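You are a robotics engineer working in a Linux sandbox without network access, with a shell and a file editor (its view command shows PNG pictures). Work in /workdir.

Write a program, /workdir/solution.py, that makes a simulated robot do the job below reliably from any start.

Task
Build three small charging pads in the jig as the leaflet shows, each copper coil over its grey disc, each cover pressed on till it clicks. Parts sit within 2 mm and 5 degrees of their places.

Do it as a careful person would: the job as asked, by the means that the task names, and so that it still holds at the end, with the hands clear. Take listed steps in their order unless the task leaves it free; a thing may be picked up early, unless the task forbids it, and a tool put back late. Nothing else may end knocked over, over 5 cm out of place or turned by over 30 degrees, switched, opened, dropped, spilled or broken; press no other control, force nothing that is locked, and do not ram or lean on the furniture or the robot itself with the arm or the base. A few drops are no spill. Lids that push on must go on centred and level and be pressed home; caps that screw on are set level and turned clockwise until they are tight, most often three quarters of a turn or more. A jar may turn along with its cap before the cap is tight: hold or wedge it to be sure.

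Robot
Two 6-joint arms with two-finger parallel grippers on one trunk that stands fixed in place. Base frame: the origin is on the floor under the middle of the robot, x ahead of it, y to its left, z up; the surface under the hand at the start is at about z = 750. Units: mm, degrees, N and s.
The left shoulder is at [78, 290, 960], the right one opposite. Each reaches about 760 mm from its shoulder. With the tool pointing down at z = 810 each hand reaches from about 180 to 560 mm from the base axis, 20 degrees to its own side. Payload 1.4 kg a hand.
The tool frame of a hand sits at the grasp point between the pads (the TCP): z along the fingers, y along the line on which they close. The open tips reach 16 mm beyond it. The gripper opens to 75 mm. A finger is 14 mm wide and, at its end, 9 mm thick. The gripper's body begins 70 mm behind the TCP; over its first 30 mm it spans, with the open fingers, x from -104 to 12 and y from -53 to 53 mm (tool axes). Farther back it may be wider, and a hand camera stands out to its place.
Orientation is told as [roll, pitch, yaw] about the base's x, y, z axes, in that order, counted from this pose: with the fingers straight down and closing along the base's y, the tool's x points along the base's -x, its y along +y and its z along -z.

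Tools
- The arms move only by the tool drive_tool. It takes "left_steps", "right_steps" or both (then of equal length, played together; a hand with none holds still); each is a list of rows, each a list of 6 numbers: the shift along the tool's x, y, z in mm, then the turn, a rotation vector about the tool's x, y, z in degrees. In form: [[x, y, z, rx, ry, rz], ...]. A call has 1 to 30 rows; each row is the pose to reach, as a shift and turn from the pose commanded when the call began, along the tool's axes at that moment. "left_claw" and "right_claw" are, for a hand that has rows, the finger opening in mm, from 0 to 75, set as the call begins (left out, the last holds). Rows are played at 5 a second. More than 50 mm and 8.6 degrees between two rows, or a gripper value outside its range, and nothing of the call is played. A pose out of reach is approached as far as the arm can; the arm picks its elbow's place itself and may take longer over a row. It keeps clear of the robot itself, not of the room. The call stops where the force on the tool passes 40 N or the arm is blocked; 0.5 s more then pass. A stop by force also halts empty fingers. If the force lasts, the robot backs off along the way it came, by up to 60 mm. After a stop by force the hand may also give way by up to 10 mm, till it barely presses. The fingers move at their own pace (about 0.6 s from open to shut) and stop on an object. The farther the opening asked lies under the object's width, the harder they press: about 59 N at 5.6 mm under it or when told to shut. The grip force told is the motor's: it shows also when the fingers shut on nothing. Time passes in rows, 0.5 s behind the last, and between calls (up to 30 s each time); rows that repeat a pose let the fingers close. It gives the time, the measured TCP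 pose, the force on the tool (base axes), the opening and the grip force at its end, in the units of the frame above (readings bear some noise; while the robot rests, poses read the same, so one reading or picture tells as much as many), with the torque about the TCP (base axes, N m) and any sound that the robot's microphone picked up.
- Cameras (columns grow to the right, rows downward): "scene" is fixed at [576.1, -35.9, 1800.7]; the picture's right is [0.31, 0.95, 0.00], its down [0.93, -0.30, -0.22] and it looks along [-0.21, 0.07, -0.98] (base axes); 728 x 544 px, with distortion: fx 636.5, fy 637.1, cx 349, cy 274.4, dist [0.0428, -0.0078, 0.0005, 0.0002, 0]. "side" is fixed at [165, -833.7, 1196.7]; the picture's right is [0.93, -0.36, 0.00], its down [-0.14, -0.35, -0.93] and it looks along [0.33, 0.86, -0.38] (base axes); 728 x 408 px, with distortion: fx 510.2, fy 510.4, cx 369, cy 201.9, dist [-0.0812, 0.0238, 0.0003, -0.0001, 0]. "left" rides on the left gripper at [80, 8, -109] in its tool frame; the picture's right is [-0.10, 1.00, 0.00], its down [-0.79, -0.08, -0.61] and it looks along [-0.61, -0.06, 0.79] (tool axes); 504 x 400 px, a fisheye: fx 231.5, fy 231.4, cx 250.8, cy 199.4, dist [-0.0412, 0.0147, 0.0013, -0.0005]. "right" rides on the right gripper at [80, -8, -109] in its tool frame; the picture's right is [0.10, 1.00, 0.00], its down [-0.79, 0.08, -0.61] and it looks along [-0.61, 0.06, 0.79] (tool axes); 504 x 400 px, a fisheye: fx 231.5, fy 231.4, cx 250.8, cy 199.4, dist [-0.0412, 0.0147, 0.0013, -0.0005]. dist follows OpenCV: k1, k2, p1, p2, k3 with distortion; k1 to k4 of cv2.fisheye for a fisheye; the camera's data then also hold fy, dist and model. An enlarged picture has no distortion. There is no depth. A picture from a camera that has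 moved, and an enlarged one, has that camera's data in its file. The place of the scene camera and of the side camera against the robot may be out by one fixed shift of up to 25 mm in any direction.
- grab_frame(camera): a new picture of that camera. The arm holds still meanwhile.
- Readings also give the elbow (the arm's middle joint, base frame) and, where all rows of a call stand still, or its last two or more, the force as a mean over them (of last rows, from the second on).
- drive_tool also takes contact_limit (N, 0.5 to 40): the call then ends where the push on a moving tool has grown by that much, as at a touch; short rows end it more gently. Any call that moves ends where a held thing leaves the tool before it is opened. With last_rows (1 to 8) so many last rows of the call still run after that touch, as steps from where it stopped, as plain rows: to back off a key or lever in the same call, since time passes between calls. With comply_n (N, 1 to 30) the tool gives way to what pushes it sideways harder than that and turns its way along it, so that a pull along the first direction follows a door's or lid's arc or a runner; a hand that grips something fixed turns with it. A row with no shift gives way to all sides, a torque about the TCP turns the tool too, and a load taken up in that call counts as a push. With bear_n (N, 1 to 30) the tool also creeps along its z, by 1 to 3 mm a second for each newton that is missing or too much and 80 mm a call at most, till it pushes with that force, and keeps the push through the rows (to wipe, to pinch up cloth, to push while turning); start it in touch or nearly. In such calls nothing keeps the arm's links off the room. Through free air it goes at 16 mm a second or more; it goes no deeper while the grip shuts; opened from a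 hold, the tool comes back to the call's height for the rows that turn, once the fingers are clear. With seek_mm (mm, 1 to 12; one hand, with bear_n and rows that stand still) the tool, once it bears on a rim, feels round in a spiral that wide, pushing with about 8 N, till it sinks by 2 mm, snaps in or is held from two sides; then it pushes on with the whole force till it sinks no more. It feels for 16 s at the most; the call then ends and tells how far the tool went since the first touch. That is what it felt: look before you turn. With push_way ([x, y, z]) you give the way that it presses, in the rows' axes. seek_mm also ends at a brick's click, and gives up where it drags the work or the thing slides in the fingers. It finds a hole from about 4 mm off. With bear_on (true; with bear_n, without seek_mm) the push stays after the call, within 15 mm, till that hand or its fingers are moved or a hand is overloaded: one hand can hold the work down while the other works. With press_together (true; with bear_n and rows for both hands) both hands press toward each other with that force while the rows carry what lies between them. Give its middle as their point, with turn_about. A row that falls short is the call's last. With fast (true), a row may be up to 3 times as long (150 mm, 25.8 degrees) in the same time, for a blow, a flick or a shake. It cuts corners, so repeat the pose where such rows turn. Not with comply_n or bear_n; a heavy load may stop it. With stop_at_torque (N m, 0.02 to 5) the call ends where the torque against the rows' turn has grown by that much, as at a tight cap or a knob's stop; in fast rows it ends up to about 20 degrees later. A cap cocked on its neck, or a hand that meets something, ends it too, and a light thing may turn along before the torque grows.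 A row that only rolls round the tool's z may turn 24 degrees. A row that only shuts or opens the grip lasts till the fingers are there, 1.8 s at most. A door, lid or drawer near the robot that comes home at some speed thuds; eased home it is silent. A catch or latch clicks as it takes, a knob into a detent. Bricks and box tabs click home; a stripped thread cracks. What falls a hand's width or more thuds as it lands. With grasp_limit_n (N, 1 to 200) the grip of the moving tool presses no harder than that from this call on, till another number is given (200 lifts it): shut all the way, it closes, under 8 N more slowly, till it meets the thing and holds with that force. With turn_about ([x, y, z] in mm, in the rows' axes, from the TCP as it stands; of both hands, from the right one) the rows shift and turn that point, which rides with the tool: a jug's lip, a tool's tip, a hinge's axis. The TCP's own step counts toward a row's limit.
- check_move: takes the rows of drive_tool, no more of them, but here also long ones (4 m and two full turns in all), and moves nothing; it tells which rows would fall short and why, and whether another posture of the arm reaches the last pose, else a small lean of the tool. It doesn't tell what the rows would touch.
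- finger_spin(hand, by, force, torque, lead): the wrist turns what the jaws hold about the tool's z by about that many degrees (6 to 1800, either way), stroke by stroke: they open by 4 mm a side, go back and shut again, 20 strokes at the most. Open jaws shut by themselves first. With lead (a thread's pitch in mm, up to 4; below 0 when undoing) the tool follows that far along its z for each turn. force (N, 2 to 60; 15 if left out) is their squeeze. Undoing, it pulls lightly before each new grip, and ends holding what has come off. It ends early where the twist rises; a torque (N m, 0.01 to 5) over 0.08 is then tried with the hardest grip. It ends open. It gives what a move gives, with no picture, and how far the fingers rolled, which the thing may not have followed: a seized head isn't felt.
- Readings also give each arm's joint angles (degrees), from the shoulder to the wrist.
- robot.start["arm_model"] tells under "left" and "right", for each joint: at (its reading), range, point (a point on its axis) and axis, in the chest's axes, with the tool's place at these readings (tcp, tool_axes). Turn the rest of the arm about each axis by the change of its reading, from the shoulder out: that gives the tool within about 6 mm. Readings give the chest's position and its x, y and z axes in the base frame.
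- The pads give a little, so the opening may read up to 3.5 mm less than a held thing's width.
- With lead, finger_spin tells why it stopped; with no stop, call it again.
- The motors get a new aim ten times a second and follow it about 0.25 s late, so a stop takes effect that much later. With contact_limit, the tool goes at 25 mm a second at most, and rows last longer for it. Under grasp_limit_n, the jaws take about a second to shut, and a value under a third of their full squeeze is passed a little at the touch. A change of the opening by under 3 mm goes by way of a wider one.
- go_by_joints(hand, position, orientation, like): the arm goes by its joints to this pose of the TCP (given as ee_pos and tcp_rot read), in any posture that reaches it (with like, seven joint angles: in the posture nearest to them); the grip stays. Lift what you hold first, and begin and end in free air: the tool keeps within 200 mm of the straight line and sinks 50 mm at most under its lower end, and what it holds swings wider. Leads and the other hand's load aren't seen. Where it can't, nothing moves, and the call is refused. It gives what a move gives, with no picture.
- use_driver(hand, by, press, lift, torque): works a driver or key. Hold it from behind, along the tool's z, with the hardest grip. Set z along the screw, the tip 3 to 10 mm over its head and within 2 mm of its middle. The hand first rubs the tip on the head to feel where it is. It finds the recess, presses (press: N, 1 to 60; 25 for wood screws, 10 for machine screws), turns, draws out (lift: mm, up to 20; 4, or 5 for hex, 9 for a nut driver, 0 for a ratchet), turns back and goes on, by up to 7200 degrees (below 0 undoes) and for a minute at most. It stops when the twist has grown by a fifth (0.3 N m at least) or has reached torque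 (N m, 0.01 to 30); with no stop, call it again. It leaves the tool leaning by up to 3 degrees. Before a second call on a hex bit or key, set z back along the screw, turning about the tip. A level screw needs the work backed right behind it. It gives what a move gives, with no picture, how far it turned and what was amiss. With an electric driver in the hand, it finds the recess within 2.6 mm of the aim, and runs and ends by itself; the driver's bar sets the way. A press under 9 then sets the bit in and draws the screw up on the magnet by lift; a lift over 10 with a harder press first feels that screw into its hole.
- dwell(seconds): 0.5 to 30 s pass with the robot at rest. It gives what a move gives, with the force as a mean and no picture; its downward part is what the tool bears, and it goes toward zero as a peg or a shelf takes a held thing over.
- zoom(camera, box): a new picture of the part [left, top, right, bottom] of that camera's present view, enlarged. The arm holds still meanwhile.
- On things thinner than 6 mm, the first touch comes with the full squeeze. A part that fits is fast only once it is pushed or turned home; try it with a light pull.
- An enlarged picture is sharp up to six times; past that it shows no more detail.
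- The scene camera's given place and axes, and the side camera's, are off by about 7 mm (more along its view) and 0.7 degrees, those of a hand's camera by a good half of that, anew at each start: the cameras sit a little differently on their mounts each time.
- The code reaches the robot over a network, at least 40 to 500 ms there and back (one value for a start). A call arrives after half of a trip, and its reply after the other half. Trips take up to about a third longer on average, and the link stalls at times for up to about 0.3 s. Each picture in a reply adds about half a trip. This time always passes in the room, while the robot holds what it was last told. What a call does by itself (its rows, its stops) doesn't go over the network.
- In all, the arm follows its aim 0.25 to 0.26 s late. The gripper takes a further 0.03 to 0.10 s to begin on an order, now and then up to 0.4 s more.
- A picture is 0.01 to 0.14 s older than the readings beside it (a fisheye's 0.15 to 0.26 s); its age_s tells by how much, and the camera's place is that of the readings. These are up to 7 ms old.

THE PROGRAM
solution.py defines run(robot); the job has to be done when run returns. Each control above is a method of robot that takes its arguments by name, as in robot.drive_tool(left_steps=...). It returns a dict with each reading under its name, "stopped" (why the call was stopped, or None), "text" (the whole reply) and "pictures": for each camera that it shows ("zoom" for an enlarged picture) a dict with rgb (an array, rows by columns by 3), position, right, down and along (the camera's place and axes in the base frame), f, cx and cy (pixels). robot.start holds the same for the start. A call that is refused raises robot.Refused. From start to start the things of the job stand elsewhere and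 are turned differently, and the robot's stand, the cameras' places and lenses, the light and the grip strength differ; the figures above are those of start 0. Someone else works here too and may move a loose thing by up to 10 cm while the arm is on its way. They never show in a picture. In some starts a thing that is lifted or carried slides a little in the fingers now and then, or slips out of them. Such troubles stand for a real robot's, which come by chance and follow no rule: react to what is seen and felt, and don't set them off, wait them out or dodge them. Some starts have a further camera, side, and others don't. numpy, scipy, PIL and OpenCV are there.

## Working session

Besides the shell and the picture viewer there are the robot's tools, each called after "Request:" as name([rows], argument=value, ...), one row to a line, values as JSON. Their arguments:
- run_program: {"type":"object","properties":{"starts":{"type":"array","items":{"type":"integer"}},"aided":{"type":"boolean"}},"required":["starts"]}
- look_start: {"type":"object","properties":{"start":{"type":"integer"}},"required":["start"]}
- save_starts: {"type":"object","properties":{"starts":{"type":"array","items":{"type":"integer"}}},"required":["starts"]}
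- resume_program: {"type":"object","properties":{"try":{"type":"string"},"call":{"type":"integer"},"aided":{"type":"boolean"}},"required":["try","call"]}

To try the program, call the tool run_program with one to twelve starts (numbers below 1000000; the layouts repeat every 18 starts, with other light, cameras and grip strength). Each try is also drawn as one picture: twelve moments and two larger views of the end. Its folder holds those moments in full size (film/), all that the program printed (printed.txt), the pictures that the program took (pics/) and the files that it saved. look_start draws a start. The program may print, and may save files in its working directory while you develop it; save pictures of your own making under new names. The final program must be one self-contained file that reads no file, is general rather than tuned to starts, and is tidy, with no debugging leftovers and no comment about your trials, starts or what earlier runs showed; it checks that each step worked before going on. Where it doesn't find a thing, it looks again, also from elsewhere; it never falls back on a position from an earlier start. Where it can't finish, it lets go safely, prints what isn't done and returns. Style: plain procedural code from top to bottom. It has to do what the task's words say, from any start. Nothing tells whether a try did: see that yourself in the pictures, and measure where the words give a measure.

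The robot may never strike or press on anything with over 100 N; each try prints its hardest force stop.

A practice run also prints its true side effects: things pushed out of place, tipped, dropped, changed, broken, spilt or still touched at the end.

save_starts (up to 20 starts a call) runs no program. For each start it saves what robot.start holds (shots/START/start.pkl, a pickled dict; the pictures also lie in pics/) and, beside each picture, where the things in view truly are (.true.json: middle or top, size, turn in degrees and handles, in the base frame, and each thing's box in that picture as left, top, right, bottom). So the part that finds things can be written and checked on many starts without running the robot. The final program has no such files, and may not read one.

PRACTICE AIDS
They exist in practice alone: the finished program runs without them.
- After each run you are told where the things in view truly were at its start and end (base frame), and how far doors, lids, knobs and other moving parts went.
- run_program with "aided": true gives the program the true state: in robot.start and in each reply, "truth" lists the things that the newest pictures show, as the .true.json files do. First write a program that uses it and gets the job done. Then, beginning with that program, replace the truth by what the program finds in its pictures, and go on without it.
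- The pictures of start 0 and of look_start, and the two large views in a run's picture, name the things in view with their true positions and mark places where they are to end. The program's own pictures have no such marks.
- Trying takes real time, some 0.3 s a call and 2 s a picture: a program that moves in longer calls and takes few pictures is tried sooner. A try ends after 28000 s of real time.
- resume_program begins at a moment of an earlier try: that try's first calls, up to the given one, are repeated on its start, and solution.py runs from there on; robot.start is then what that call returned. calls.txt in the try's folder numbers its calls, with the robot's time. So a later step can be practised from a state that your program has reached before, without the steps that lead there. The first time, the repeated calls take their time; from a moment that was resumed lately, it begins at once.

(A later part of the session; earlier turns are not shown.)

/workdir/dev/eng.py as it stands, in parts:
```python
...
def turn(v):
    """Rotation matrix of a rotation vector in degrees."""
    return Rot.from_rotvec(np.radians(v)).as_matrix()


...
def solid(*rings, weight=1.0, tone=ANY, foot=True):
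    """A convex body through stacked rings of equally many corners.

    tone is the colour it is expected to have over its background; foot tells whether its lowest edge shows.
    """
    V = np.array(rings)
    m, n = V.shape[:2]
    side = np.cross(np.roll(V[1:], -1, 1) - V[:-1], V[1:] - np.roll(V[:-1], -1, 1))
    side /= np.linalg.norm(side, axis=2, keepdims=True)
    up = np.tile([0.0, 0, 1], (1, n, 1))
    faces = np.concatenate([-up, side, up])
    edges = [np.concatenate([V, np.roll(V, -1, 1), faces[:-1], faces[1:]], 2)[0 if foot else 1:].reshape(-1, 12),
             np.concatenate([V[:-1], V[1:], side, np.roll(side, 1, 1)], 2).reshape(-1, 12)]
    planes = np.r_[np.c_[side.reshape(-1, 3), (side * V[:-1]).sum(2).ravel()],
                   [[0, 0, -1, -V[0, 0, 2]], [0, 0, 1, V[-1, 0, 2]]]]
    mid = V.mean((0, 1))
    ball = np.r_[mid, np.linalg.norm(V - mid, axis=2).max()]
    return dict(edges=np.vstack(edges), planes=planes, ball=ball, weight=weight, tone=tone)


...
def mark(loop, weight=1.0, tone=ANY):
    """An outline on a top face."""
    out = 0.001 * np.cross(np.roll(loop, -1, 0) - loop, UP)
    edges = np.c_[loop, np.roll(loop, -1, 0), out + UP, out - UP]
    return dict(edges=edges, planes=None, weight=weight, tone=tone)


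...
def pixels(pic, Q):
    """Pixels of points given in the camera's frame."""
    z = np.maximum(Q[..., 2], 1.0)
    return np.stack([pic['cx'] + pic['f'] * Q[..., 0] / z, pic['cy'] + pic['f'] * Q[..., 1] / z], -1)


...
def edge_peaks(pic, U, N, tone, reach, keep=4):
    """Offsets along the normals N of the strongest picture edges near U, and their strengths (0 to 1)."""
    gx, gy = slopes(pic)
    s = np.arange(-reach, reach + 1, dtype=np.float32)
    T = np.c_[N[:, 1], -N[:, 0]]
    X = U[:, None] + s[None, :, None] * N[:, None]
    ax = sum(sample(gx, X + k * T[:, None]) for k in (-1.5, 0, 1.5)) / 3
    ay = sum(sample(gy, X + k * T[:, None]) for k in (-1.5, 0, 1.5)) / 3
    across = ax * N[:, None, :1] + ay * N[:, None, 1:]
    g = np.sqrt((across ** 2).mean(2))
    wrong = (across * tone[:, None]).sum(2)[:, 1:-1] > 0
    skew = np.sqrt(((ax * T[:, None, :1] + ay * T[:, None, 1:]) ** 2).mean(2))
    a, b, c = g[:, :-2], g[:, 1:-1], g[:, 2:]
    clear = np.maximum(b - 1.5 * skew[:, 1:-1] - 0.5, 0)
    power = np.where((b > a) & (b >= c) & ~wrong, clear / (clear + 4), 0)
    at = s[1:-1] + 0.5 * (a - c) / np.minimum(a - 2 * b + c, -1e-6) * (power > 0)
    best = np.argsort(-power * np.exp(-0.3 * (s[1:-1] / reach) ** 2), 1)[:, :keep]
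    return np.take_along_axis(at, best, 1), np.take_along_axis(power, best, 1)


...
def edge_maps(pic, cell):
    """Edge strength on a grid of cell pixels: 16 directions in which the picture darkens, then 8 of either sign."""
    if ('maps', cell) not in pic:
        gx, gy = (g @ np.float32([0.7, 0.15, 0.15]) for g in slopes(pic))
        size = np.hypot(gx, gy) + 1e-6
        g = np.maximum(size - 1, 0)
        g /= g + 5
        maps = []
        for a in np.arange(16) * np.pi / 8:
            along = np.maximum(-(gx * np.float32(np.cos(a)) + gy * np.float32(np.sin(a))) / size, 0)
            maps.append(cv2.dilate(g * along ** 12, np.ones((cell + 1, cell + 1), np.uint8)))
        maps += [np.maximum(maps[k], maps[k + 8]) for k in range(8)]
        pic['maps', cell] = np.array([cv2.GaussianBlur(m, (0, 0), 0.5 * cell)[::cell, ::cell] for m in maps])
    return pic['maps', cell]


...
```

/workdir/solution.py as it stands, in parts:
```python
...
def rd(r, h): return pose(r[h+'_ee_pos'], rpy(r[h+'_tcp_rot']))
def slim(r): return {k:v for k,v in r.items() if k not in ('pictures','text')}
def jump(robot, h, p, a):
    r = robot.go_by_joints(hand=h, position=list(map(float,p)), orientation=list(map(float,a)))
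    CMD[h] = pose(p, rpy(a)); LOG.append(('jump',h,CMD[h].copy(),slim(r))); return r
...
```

```bash
cd /workdir
cd dev && cat > p1_geo.py <<'E'
"""Builds three charging pads in the jig: shells, ferrite discs, coils, circuit boards, then covers.

The scene camera gives a map of the table. The hand cameras match edge models of the things against their
pictures, which tells where the hand truly is and how a part sits in it. Units are mm, degrees and N.
"""
import itertools
import pickle, time  #D

import cv2
import numpy as np

np.set_printoptions(precision=2, suppress=True, linewidth=220)  #D
# ---------------------------------------------------------------- poses

UP = np.array([0.0, 0.0, 1.0])
POINTING_DOWN = np.diag([-1.0, 1.0, -1.0])


def pose(p=(0, 0, 0), R=None):
    T = np.eye(4)
    T[:3, 3] = p
    if R is not None:
        T[:3, :3] = R
    return T


def turn(v):
    """Rotation matrix of a rotation vector in degrees."""
    return cv2.Rodrigues(np.radians(np.asarray(v, float)))[0]


def turn_vector(R):
    return np.degrees(cv2.Rodrigues(np.ascontiguousarray(R))[0].ravel())


def flat(x, y, z, yaw=0):
    return pose((x, y, z), turn((0, 0, yaw)))


def inv(T):
    return pose(-T[:3, :3].T @ T[:3, 3], T[:3, :3].T)


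def apply(T, P):
    return np.asarray(P, float) @ T[:3, :3].T + T[:3, 3]


def gap(A, B):
    """Shift and turn from pose A to pose B, in the axes both are given in."""
    return np.concatenate([B[:3, 3] - A[:3, 3], turn_vector(B[:3, :3] @ A[:3, :3].T)])


def nudged(T, d):
    return pose(T[:3, 3] + d[:3], turn(d[3:]) @ T[:3, :3])


def raised(T, height):
    return pose(T[:3, 3] + height * UP, T[:3, :3])


def yaw_of(T):
    return np.degrees(np.arctan2(T[1, 0], T[0, 0]))


def tilt_of(T):
    return np.degrees(np.arccos(np.clip(T[2, 2], -1, 1)))


def tool_axes(angles):
    """The tool's axes for the robot's [roll, pitch, yaw]."""
    roll, pitch, yaw = angles
    return turn((0, 0, yaw)) @ turn((0, pitch, 0)) @ turn((roll, 0, 0)) @ POINTING_DOWN


def tool_angles(T):
    R = T[:3, :3] @ POINTING_DOWN
    return np.degrees([np.arctan2(R[2, 1], R[2, 2]), -np.arcsin(R[2, 0]), np.arctan2(R[1, 0], R[0, 0])])


# ---------------------------------------------------------------- edge models

ANY, DARK, LIGHT, REDDER = (0, 0, 0), (-1, -1, -1), (1, 1, 1), (1, 0, 0)


def ring(r, z, x=0.0, y=0.0, n=32):
    a = np.arange(n) * 2 * np.pi / n
    return np.c_[x + r * np.cos(a), y + r * np.sin(a), np.full(n, z)]


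def rounded(hx, hy, r, z, n=3):
    out = []
    for k, (sx, sy) in enumerate(((1, 1), (-1, 1), (-1, -1), (1, -1))):
        a = (k + np.arange(n + 1) / n) * np.pi / 2
        out.append(np.c_[sx * (hx - r) + r * np.cos(a), sy * (hy - r) + r * np.sin(a), np.full(n + 1, z)])
    return np.vstack(out)


def square(x0, x1, y0, y1, z):
    y0, y1 = sorted((y0, y1))
    return np.array([[x0, y0, z], [x1, y0, z], [x1, y1, z], [x0, y1, z]], float)


def solid(*rings, weight=1.0, tone=ANY, foot=True):
    """A convex body through stacked rings of equally many corners.

    tone is the colour it is expected to have over its background; foot tells whether its lowest edge shows.
    """
    V = np.array(rings)
    n = V.shape[1]
    side = np.cross(np.roll(V[1:], -1, 1) - V[:-1], V[1:] - np.roll(V[:-1], -1, 1))
    side /= np.linalg.norm(side, axis=2, keepdims=True)
    up = np.tile(UP, (1, n, 1))
    faces = np.concatenate([-up, side, up])
    around = np.concatenate([V, np.roll(V, -1, 1), faces[:-1], faces[1:]], 2)[0 if foot else 1:]
    upright = np.concatenate([V[:-1], V[1:], side, np.roll(side, 1, 1)], 2)
    planes = np.r_[np.c_[side.reshape(-1, 3), (side * V[:-1]).sum(2).ravel()],
                   [[0, 0, -1, -V[0, 0, 2]], [0, 0, 1, V[-1, 0, 2]]]]
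    mid = V.mean((0, 1))
    return dict(edges=np.r_[around.reshape(-1, 12), upright.reshape(-1, 12)], planes=planes, weight=weight,
                tone=tone, ball=np.r_[mid, np.linalg.norm(V - mid, axis=2).max()])


def block(x0, x1, y0, y1, z0, z1, **looks):
    return solid(square(x0, x1, y0, y1, z0), square(x0, x1, y0, y1, z1), **looks)


def post(r, z0, z1, chamfer, x, y, **looks):
    return solid(ring(r, z0, x, y, 16), ring(r, z1 - 1, x, y, 16), ring(r - chamfer, z1, x, y, 16), **looks)


def mark(loop, tone=ANY):
    """An outline on a top face."""
    out = 0.001 * np.cross(np.roll(loop, -1, 0) - loop, UP)
    return dict(edges=np.c_[loop, np.roll(loop, -1, 0), out + UP, out - UP], weight=1.0, tone=tone)


def contour(points, outward):
    """A dark silhouette line of a finger as the hand's camera sees it."""
    P = np.array(points, float)
    facing, out = np.tile([0.6, 0, -0.8], (len(P) - 1, 1)), 0.001 * np.array(outward)
    return dict(edges=np.c_[P[:-1], P[1:], out + facing, out - facing], weight=1.0, tone=DARK)


def model(pieces, step=1.5):
    """Points along the pieces' edges, with direction, both face normals, weight and tone."""
    E = np.vstack([p['edges'] for p in pieces])
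    W = np.concatenate([np.full(len(p['edges']), p['weight']) for p in pieces])
    tone = np.vstack([np.tile(p['tone'], (len(p['edges']), 1)) for p in pieces])
    D = E[:, 3:6] - E[:, :3]
    L = np.linalg.norm(D, axis=1)
    n = np.maximum(1, np.round(L / step).astype(int))
    k = np.repeat(np.arange(len(E)), n)
    t = np.concatenate([(np.arange(i) + 0.5) / i for i in n])
    solids = [p for p in pieces if 'planes' in p]
    return dict(P=E[k, :3] + t[:, None] * D[k], D=(D / L[:, None])[k], N1=E[k, 6:9], N2=E[k, 9:12],
                W=(W * np.minimum(1, L / step))[k], tone=tone[k],
                planes=[p['planes'] for p in solids], balls=np.array([p['ball'] for p in solids]).reshape(-1, 4))


# ---------------------------------------------------------------- the things
# A part's frame lies in the middle of its underside, with x along a pad's length and the tab at -x.
# A tray's frame lies at the height on which its parts rest.

TABLE, RESTING = 750.0, 766.0
FLOOR, POST_X, PINS_X = 3.8, 10.5, -24.55
NESTS = (100, 0, -100)
FINGERTIP = np.array([[7.0, 0, 16], [-4.9, 0, 15.6]])


def nest(y):
    pieces = [block(-35.7, 35.7, y - 20.8, y + 20.8, -9.7, 0), block(39.5, 43.4, y - 22, y + 22, -9.7, 4.7)]
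    for s in (1, -1):
        pieces.append(block(-43.4, -39.5, y + 7 * s, y + 22 * s, -9.7, 4.7))
        pieces += [block(x, x + 14, y + 28.5 * s, y + 32.4 * s, -9.7, 4.7) for x in (-36, 22)]
    return pieces


def peg(y):
    return [post(4, 0, 6, 1, 29.5, y, foot=False),
            solid(ring(11, -11, 29.5, y, 16), ring(11, 0, 29.5, y, 16), weight=0.4)]


def finger_bulk(s):
    rings = [square(x, 7.8, 0, s * t, z) for x, t, z in ((-42, 20, -45), (-24, 7.5, -10), (-5, 2.5, 16))]
    return [solid(rings[0], rings[1], weight=0), solid(rings[1], rings[2], weight=0)]


def finger_outline(s):
    return [contour([(7, 0, 16), (-4.9, 0, 15.6), (-24, 0, -10), (-31.8, 0, -25)], (0, -s, 0)),
            contour([(7, 0, 16), (7, 1.2 * s, 16)], (0.6, 0, 0.8)),
            contour([(7.8, 3.1 * s, 13), (7.8, 7.5 * s, -12), (7.8, 14.9 * s, -30)], (0, s, 0))]


MODELS = {
    'jig': model([mark(square(-55.4, 55, -154.3, 154.3, -9.7), REDDER)] + sum(map(nest, NESTS), []), 2),
    'peg board': model([mark(square(-65, 65, -225, 225, -11), REDDER)]
                       + sum(map(peg, range(-190, 191, 76)), []), 2),
    'rack': model([mark(square(-140, 140, -52.5, 52.5, -11), REDDER)], 2),
    'shell': model([solid(rounded(39, 28, 9, 0), rounded(39, 28, 9, 2.3), tone=DARK),
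                    mark(rounded(36.65, 25.6, 6.8, 2.8), LIGHT), block(-51, -39, -4.9, 4.9, 0, 2.4, tone=DARK),
                    mark(square(-50, -42.5, 0.7, 3.5, 2.5), LIGHT), mark(square(-50, -42.5, -3.5, -0.7, 2.5), LIGHT),
                    post(4.4, FLOOR, 9.75, 1, POST_X, 0, tone=DARK), post(1.4, FLOOR, 9.15, 0.9, PINS_X, 14, tone=DARK),
                    post(2.4, FLOOR, 9.15, 0.9, PINS_X, -14, tone=DARK)]),
    'disc': model([solid(ring(22.5, 0), ring(22.5, 1.9), tone=DARK), mark(ring(5.3, 1.93, n=16))]),
    'coil': model([solid(ring(19.8, 0), ring(19.8, 1.7), tone=(0, -1, -1)), mark(ring(5.2, 1.73, n=16), DARK),
                   mark(ring(8.6, 1.73, n=24), LIGHT)]),
    'board': model([block(-8.45, 8.45, -22, 22, 0, 1.5, tone=(-1, 0, 0)), mark(ring(2.13, 1.53, 0, 14, 12)),
                    mark(ring(3.1, 1.53, 0, -14, 12)), block(-8.3, -4.15, -5.5, 5.5, 1.53, 4.45, tone=REDDER),
                    block(-2, 6, 0, 8, 1.53, 2.7, tone=DARK)], 1),
    'cover': model([solid(rounded(39, 28, 9, 0), rounded(39, 28, 9, 9), rounded(38.5, 27.5, 8.5, 10)),
                    mark(rounded(34.05, 23, 4.9, 10.05), DARK)]),
}
FINGER_BULKS = {s: model(finger_bulk(s), 50) for s in (1, -1)}
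FINGER_OUTLINES = {s: model(finger_outline(s), 1) for s in (1, -1)}

# What each fixture looks like, and the parts it is stocked with.
STOCK = [
    ('peg board', [('disc', flat(29.5, y, 0)) for y in (190, 114, 38)]
     + [('coil', flat(29.5, y, 0)) for y in (-190, -114, -38)] + [('board', flat(-47.4, y, 0)) for y in NESTS]),
    ('jig', []),
    ('rack', [('shell', flat(x, 0, 0, 90)) for x in (-100, 0, 100)]),
    ('rack', [('cover', flat(x, 0, 0, 90)) for x in (-100, 0, 100)]),
]


E
cat > p2_vis.py <<'E'
# ---------------------------------------------------------------- matching models to pictures
# A body is a dict with a model, its pose T and sigma, how far T may be off (0 where it is fixed).

def cam_pose(pic):
    R = np.array([pic['right'], pic['down'], pic['along']], float).T
    return pose(pic['position'], turn(turn_vector(R)))


def pixels(pic, Q):
    """Pixels of points given in the camera's frame."""
    z = np.maximum(Q[..., 2], 1.0)
    return np.stack([pic['cx'] + pic['f'] * Q[..., 0] / z, pic['cy'] + pic['f'] * Q[..., 1] / z], -1)


def sample(img, U):
    U = np.asarray(U, np.float32)
    return cv2.remap(img, U[..., 0].copy(), U[..., 1].copy(), cv2.INTER_LINEAR, borderMode=cv2.BORDER_REPLICATE)


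def slopes(pic):
    if 'slopes' not in pic:
        img = cv2.GaussianBlur(np.sqrt(pic['rgb'].astype(np.float32) + 10) * 20, (0, 0), 0.8)
        pic['slopes'] = cv2.Scharr(img, -1, 1, 0) / 32, cv2.Scharr(img, -1, 0, 1) / 32
    return pic['slopes']


def hidden(body, eye, P):
    """Which points P lie behind the body's solids as seen from eye."""
    m, back = body['model'], inv(body['T'])
    P, eye = apply(back, P), apply(back, eye)
    V = eye - P
    V /= np.linalg.norm(V, axis=1, keepdims=True)
    to_ball = m['balls'][:, None, :3] - P
    along, radius = (to_ball * V).sum(2), m['balls'][:, 3:]
    passes = (along > -radius) & ((to_ball ** 2).sum(2) - along ** 2 < radius ** 2)
    out = np.zeros(len(P), bool)
    for k in np.flatnonzero(passes.any(1)):
        near, planes = passes[k], m['planes'][k]
        rate = V[near] @ planes[:, :3].T
        t = (planes[:, 3] - 0.02 - P[near] @ planes[:, :3].T) / np.where(np.abs(rate) < 1e-9, 1e-9, rate)
        out[near] |= np.where(rate <= -1e-9, t, 0.1).max(1).clip(0.1) < np.where(rate > -1e-9, t, 1e9).min(1)
    return out


def outline(pic, C, body, others):
    """The body's edge points that show from camera pose C: places, pixels, outward normals, weights, tones."""
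    m = body['model']
    B = inv(C) @ body['T']
    V = inv(B)[:3, 3] - m['P']
    V /= np.linalg.norm(V, axis=1, keepdims=True)
    f1, f2 = (V * m['N1']).sum(1), (V * m['N2']).sum(1)
    crease = (m['N1'] * m['N2']).sum(1) < 0.8
    Q = apply(B, m['P'])
    U = pixels(pic, Q)
    keep = ((f1 * f2 < 0) | (crease & (f1 > 0.08) & (f2 > 0.08))) & (Q[:, 2] > 20) & (m['W'] > 0)
    keep &= (U > 3).all(1) & (U < np.array(pic['rgb'].shape[1::-1]) - 4).all(1) & (Q[:, 2] < pic['f'] * 1.1)
    i = np.flatnonzero(keep)
    P = apply(body['T'], m['P'])
    for other in others:
        if len(i):
            i = i[~hidden(other, C[:3, 3], P[i])]
    T = pixels(pic, Q[i] + 0.1 * m['D'][i] @ B[:3, :3].T) - U[i]
    size = np.linalg.norm(T, axis=1) + 1e-9
    N = np.c_[-T[:, 1], T[:, 0]] / size[:, None]
    rim = (f1 * f2 < 0)[i, None]
    N1, N2 = m['N1'][i], m['N2'][i]
    drop = np.round(N1[:, 2:] - N2[:, 2:])
    out = np.where(rim, N1 + N2, (N2 - N1) * np.where(drop < 0, -1, 1))
    N[((pixels(pic, Q[i] + 0.1 * out @ B[:3, :3].T) - U[i]) * N).sum(1) < 0] *= -1
    return P[i], U[i], N, m['W'][i] * np.minimum(1, size * 10 / 3), np.where(rim, m['tone'][i], np.abs(drop))


def edge_peaks(pic, U, N, tone, reach, keep=4):
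    """Offsets along the normals N of the strongest picture edges near U, and their strengths (0 to 1)."""
    s = np.arange(-reach, reach + 1, dtype=np.float32)
    T = np.c_[N[:, 1], -N[:, 0]]
    X = U[:, None] + s[None, :, None] * N[:, None]
    gx, gy = (sum(sample(g, X + k * T[:, None]) for k in (-1.5, 0, 1.5)) / 3 for g in slopes(pic))
    across = gx * N[:, None, :1] + gy * N[:, None, 1:]
    g = np.sqrt((across ** 2).mean(2))
    wrong = (across * tone[:, None]).sum(2)[:, 1:-1] > 0
    skew = np.sqrt(((gx * T[:, None, :1] + gy * T[:, None, 1:]) ** 2).mean(2))
    a, b, c = g[:, :-2], g[:, 1:-1], g[:, 2:]
    clear = np.maximum(b - 1.5 * skew[:, 1:-1] - 0.5, 0)
    power = np.where((b > a) & (b >= c) & ~wrong, clear / (clear + 4), 0)
    at = s[1:-1] + 0.5 * (a - c) / np.minimum(a - 2 * b + c, -1e-6) * (power > 0)
    best = np.argsort(-power * np.exp(-0.3 * (s[1:-1] / reach) ** 2), 1)[:, :keep]
    return np.take_along_axis(at, best, 1), np.take_along_axis(power, best, 1)


def fit(pic, C, cam_sigma, bodies, widths):
    """Moves the camera pose C and copies of the bodies till their edges lie on the picture's edges.

    A body marked held rides with the camera, and one may bring its own pic. Returns the camera pose and the
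    copies, each with seen (how much edge is in view), match (0 to 1) and left (the sigma that remains).
    """
    start, bodies, C0 = bodies, [dict(b, seen=0.0, match=0.0, left=b['sigma']) for b in bodies], C
    sigma = np.concatenate([cam_sigma] + [b['sigma'] for b in bodies]).astype(float)
    free = np.flatnonzero(sigma > 0)
    x, left = np.zeros(len(sigma)), np.zeros(len(sigma))
    for width in widths:
        rows = []
        for k, b in enumerate(bodies):
            view = b.get('pic', pic)
            P, U, N, weight, tone = outline(view, C, b, bodies)
            if len(P):
                Q = apply(inv(C), P)
                G = np.c_[N, -(N * Q[:, :2]).sum(1) / Q[:, 2]] * (view['f'] / Q[:, 2:]) @ C[:3, :3].T
                J = np.zeros((len(P), len(sigma)))
                J[:, 6 + 6 * k:12 + 6 * k] = np.c_[G, np.radians(np.cross(P - b['T'][:3, 3], G))]
                if not b.get('held'):
                    J[:, :6] = -np.c_[G, np.radians(np.cross(P - C[:3, 3], G))]
                at, power = edge_peaks(view, U, N, tone, int(2.5 * width + 2))
                rows.append((J[:, free], at, power, weight, np.full(len(P), k)))
        if not rows:
            break
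        J, at, power, weight, owner = (np.concatenate(r) for r in zip(*rows))
        d = np.zeros(len(free))
        for w in np.geomspace(width, max(0.8, width / 2), 6):
            pull = power * np.exp(-0.5 * ((at - (J @ d)[:, None]) / w) ** 2)
            trust = weight * pull.sum(1) / (pull.sum(1) + 0.3) / (3 * w * w)
            aim = (pull * at).sum(1) / (pull.sum(1) + 1e-9)
            H = (J.T * trust) @ J + np.diag(sigma[free] ** -2.0)
            d = np.linalg.solve(H, J.T @ (trust * aim) - x[free] / sigma[free] ** 2)
        x[free] += d
        left[free] = np.sqrt(np.diag(np.linalg.inv(H)))
        C = nudged(C0, x[:6])
        hit = (power * np.exp(-0.5 * ((at - (J @ d)[:, None]) / 1.2) ** 2)).max(1)
        for k, b in enumerate(bodies):
            own = slice(6 + 6 * k, 12 + 6 * k)
            b['T'] = (C @ inv(C0) if b.get('held') else np.eye(4)) @ nudged(start[k]['T'], x[own])
            b['left'] = left[own].copy()
            b['seen'] = weight[owner == k].sum()
            b['match'] = (weight * hit)[owner == k].sum() / (b['seen'] + 1e-9)
    return C, bodies


def overall_match(bodies):
    bodies = [b for b in bodies if not b.get('held')]
    return sum(b['match'] * b['seen'] for b in bodies) / (sum(b['seen'] for b in bodies) + 10)


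def edge_maps(pic, cell):
    """Edge strength on a grid of cell pixels: 16 directions in which the picture darkens, then 8 of either sign."""
    if ('maps', cell) not in pic:
        gx, gy = (g @ np.float32([0.7, 0.15, 0.15]) for g in slopes(pic))
        size = np.hypot(gx, gy) + 1e-6
        g = np.maximum(size - 1, 0)
        g /= g + 5
        maps = []
        for a in np.arange(16) * np.pi / 8:
            along = np.maximum(-(gx * np.float32(np.cos(a)) + gy * np.float32(np.sin(a))) / size, 0)
            maps.append(cv2.dilate(g * along ** 12, np.ones((cell + 1, cell + 1), np.uint8)))
        maps += [np.maximum(maps[k], maps[k + 8]) for k in range(8)]
        maps = np.array([cv2.GaussianBlur(m, (0, 0), 0.5 * cell)[::cell, ::cell] for m in maps])
        pic['maps', cell] = maps - maps.mean((1, 2), keepdims=True)
    return pic['maps', cell]


def probes(pic, C, bodies, others, count):
    """An even choice of the edge points that show, and the edge map that belongs to each."""
    P, _, N, W, tone = (np.concatenate(r) for r in zip(*(outline(pic, C, b, others) for b in bodies)))
    if len(P) == 0:
        return P, np.zeros(0, int)
    pick = np.unique(np.searchsorted(np.cumsum(W), np.linspace(0, W.sum() * 0.999, count)))
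    bins = np.round(np.arctan2(N[:, 1], N[:, 0]) * 8 / np.pi).astype(int)
    return P[pick], np.where(tone[:, 0] == 0, 16 + bins % 8, (bins + 8 * (tone[:, 0] < 0)) % 16)[pick]


def best_shifts(pic, cell, U, bins, reach):
    """Shifts in pixels, up to reach, at which the points U fall on edges, as (score, shift)."""
    maps = edge_maps(pic, cell)
    ru, rv = np.ceil(np.array(reach) / cell).astype(int)
    score = np.zeros((2 * rv + 1, 2 * ru + 1), np.float32)
    for k, (u, v) in zip(bins, np.round(U / cell).astype(int) - (ru, rv)):
        patch = maps[k, max(v, 0):max(v + 2 * rv + 1, 0), max(u, 0):max(u + 2 * ru + 1, 0)]
        score[max(-v, 0):, max(-u, 0):][:patch.shape[0], :patch.shape[1]] += patch
    top = (score == cv2.dilate(score, np.ones((3, 3), np.uint8))) & (score > max(0.7 * score.max(), 0))
    return [(score[v, u] / len(U), np.array([u - ru, v - rv]) * cell) for v, u in zip(*np.nonzero(top))]


def distinct(found, apart, count):
    """The best few of (score, place, value) whose places differ."""
    kept = []
    for item in sorted(found, key=lambda f: -f[0]):
        if len(kept) < count and all(np.abs(item[1] - other[1]).sum() > apart for other in kept):
            kept.append(item)
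    return [value for _, _, value in kept]


def likely_cameras(pic, C, bodies, degrees, count=3):
    """Camera poses within about so many degrees of C from which the bodies' edges fall on the picture's."""
    P, bins = probes(pic, C, [b for b in bodies if not b.get('held')], bodies, 350)
    if len(P) < 10:
        return []
    mid = P[np.argsort(np.linalg.norm(P - C[:3, 3], axis=1))[:len(P) * 2 // 3]].mean(0)
    ray = mid - C[:3, 3]
    reach = np.radians(degrees) * pic['f'] * 1.2
    steps = np.linspace(-1, 1, 3 if degrees < 9 else 5) * degrees
    found = []
    for roll, closer in itertools.product(0.5 * steps, 0.008 * steps):
        K = nudged(C, np.r_[closer * ray, roll * ray / np.linalg.norm(ray)])
        for score, shift in best_shifts(pic, 4, pixels(pic, apply(inv(K), P)), bins, (reach, reach)):
            found.append((score, shift, (K, shift)))
    out = []
    for K, shift in distinct(found, 5, count):
        q = apply(inv(K), mid)
        way = K[:3, :2] @ shift * q[2] / pic['f']
        swing = np.cross(mid + way - K[:3, 3], mid - K[:3, 3]) / (q @ q)
        out.append(nudged(K, np.r_[-0.5 * way, 0.5 * np.degrees(swing)]))
    return out


# ---------------------------------------------------------------- the view from above

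AREA_X, AREA_Y, SCALE = (190, 750), (-540, 540), 1.5


def overhead(robot):
    """One straight-down picture of the work area, put together from enlarged views of the scene camera."""
    scene = robot.start['pictures']['scene']
    eye, size = np.array(scene['position'], float), np.array(scene['rgb'].shape[1::-1])
    top = dict(position=eye, right=(0, 1, 0), down=(1, 0, 0), along=(0, 0, -1), f=SCALE * (eye[2] - RESTING),
               cx=SCALE * (eye[1] - AREA_Y[0]), cy=SCALE * (eye[0] - AREA_X[0]))
    x, y = np.meshgrid(np.arange(*AREA_X, 1 / SCALE), np.arange(*AREA_Y, 1 / SCALE), indexing='ij')
    P = np.stack([x, y, np.full_like(x, RESTING)], -1)
    total, weight = np.zeros(P.shape, np.float32), np.full(x.shape + (1,), 1e-6, np.float32)
    for strip in np.array_split(P[::20, ::20], 2, 0):
        for patch in np.array_split(strip, 3, 1):
            U = pixels(scene, apply(inv(cam_pose(scene)), patch.reshape(-1, 3)))
            half = np.minimum((np.ptp(U, axis=0) + 24) / size, 1).max() * size / 2
            mid = np.clip((U.min(0) + U.max(0)) / 2, half, size - half)
            pic = robot.zoom(camera='scene', box=np.r_[mid - half, mid + half].tolist())['pictures']['zoom']
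            U = pixels(pic, apply(inv(cam_pose(pic)), P))
            inside = np.minimum(U, np.array(pic['rgb'].shape[1::-1]) - 1 - U).min(2, keepdims=True).clip(0) ** 3
            total += sample(pic['rgb'], U) * inside
            weight += inside
    return dict(top, rgb=(total / weight).astype(np.uint8))


def likely_poses(top, C, stock, yaws, count, z=RESTING):
    """Where on the table a group of (kind, pose in the group) may lie, best first."""
    x, found = np.mean(AREA_X), []
    for y, yaw in itertools.product((-300, 0, 300), yaws):
        bodies = [dict(model=MODELS[kind], T=flat(x, y, z, yaw) @ T) for kind, T in stock]
        P, bins = probes(top, C, bodies, bodies, 60 + 60 * min(len(stock), 4))
        reach = np.array([170, np.ptp(AREA_X) / 2]) * SCALE
        for score, shift in best_shifts(top, 3, pixels(top, apply(inv(C), P)), bins, reach):
            way = C[:3, :2] @ shift * (C[2, 3] - z) / top['f']
            found.append((score, way + (x, y, 0), flat(*(way + (x, y, z)), yaw)))
    return distinct(found, 12, count)


def find_fixture(top, C, kind, stock, cam_sigma):
    """The best fit of a fixture and its parts: camera pose, then the fixture and the parts as bodies."""
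    group = [(kind, np.eye(4))] + stock
    yaws = np.arange(-20, 21, 2) if kind == 'rack' else np.arange(-9, 10, 1.5)
    fits = []
    for T in likely_poses(top, C, group, yaws, 3):
        bodies = [dict(kind=k, model=MODELS[k], T=T @ slot, sigma=np.zeros(6)) for k, slot in group]
        K, bodies = fit(top, C, (10, 10, cam_sigma, 0, 0, 2), bodies, (6, 4, 3, 2, 1))
        level = raised(C, K[2, 3] - C[2, 3])
        fits.append((level, [dict(b, T=level @ inv(K) @ b['T']) for b in bodies]))
    return max(fits, key=lambda f: overall_match(f[1]), default=(C, []))


def survey(robot):
    """The fixtures and parts as bodies, and the scene camera's pose; None where a fixture is not found."""
    top = overhead(robot)
    C, bodies = cam_pose(top), []
    pickle.dump({k: v for k, v in top.items()}, open('top.pkl', 'wb'))  #D
    for kind, stock in STOCK:
        C, group = find_fixture(top, C, kind, stock, 2 if bodies else 20)
        print('survey', kind, '%.2f' % overall_match(group), group[0]['T'][:3, 3], '%.1f' % yaw_of(group[0]['T']), C[:3, 3], np.array([b['match'] for b in group]))  #D
        if overall_match(group) < 0.25:
            return None
        group[0]['slots'] = stock
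        group[0]['sigma'] = np.zeros(6) if kind == 'jig' else np.array([2, 2, 0, 0, 0, 0.4])
        for part in group[1:]:
            part.update(sigma=np.array([2, 2, 0, 0, 0, 1.0]), tray=group[0])
        bodies += group
    return bodies, C


E
cat > t_survey.py <<'E'
import sys,time
exec(open('p1_geo.py').read()+open('p2_vis.py').read())
from PIL import Image
class Fake:
    def __init__(s,k): s.start=pickle.load(open(f'../shots/{k}/start.pkl','rb'))
    def zoom(s,camera,box):
        c=s.start['pictures']['scene']; K=np.array([[c['f'],0,c['cx']],[0,c['fy'],c['cy']],[0,0,1]])
        z=728/(box[2]-box[0]); N=np.array([[c['f']*z,0,(c['cx']-box[0])*z],[0,c['f']*z,(c['cy']-box[1])*z],[0,0,1]])
        m=cv2.initUndistortRectifyMap(K,np.array(c['dist']),None,N,(728,544),cv2.CV_32FC1)
        return dict(pictures=dict(zoom=dict(c,rgb=cv2.remap(c['rgb'],*m,cv2.INTER_CUBIC),f=N[0,0],cx=N[0,2],cy=N[1,2])))
for k in map(int,sys.argv[1:]):
    t=time.time(); r=survey(Fake(k)); print(k,time.time()-t)
E
python t_survey.py 9 13 17
```

```text
survey peg board 0.46 [523.98 -46.23 766.  ] 0.9 [  36.2   151.2  1769.26] [0.68 0.39 0.35 0.39 0.42 0.48 0.44 0.4  0.36 0.33]
survey jig 0.52 [375.47 -46.1  766.  ] 0.5 [  36.2   151.2  1765.47] [0.52]
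survey rack 0.42 [478.5  307.05 766.  ] 2.3 [  36.2   151.2  1771.07] [0.59 0.34 0.38 0.43]
survey rack 0.51 [ 432.66 -357.69  766.  ] 0.2 [  36.2   151.2  1770.58] [0.54 0.52 0.51 0.5 ]
9 9.566474437713623
survey peg board 0.51 [569.8  -65.15 766.  ] 0.0 [  62.2   -79.5  1771.77] [0.71 0.39 0.41 0.43 0.54 0.53 0.5  0.37 0.43 0.41]
survey jig 0.58 [415.07 -65.5  766.  ] 0.1 [  62.2   -79.5  1769.13] [0.58]
survey rack 0.50 [549.25 261.07 766.  ] -10.4 [  62.2   -79.5  1771.86] [0.63 0.47 0.47 0.46]
survey rack 0.66 [ 496.05 -388.67  766.  ] 1.1 [  62.2   -79.5  1773.77] [0.68 0.66 0.68 0.65]
13 9.642868518829346
survey peg board 0.49 [505.45 -41.76 766.  ] 1.0 [ 126.    100.9  1798.57] [0.7  0.38 0.36 0.44 0.5  0.5  0.5  0.41 0.39 0.34]
survey jig 0.53 [350.82 -44.2  766.  ] 1.0 [ 126.   100.9 1795.8] [0.54]
survey rack 0.46 [469.38 274.68 766.  ] 6.1 [ 126.    100.9  1800.14] [0.66 0.37 0.42 0.45]
survey rack 0.57 [ 468.57 -360.23  766.  ] 0.7 [ 126.    100.9  1799.39] [0.55 0.58 0.58 0.59]
17 15.886909008026123
```

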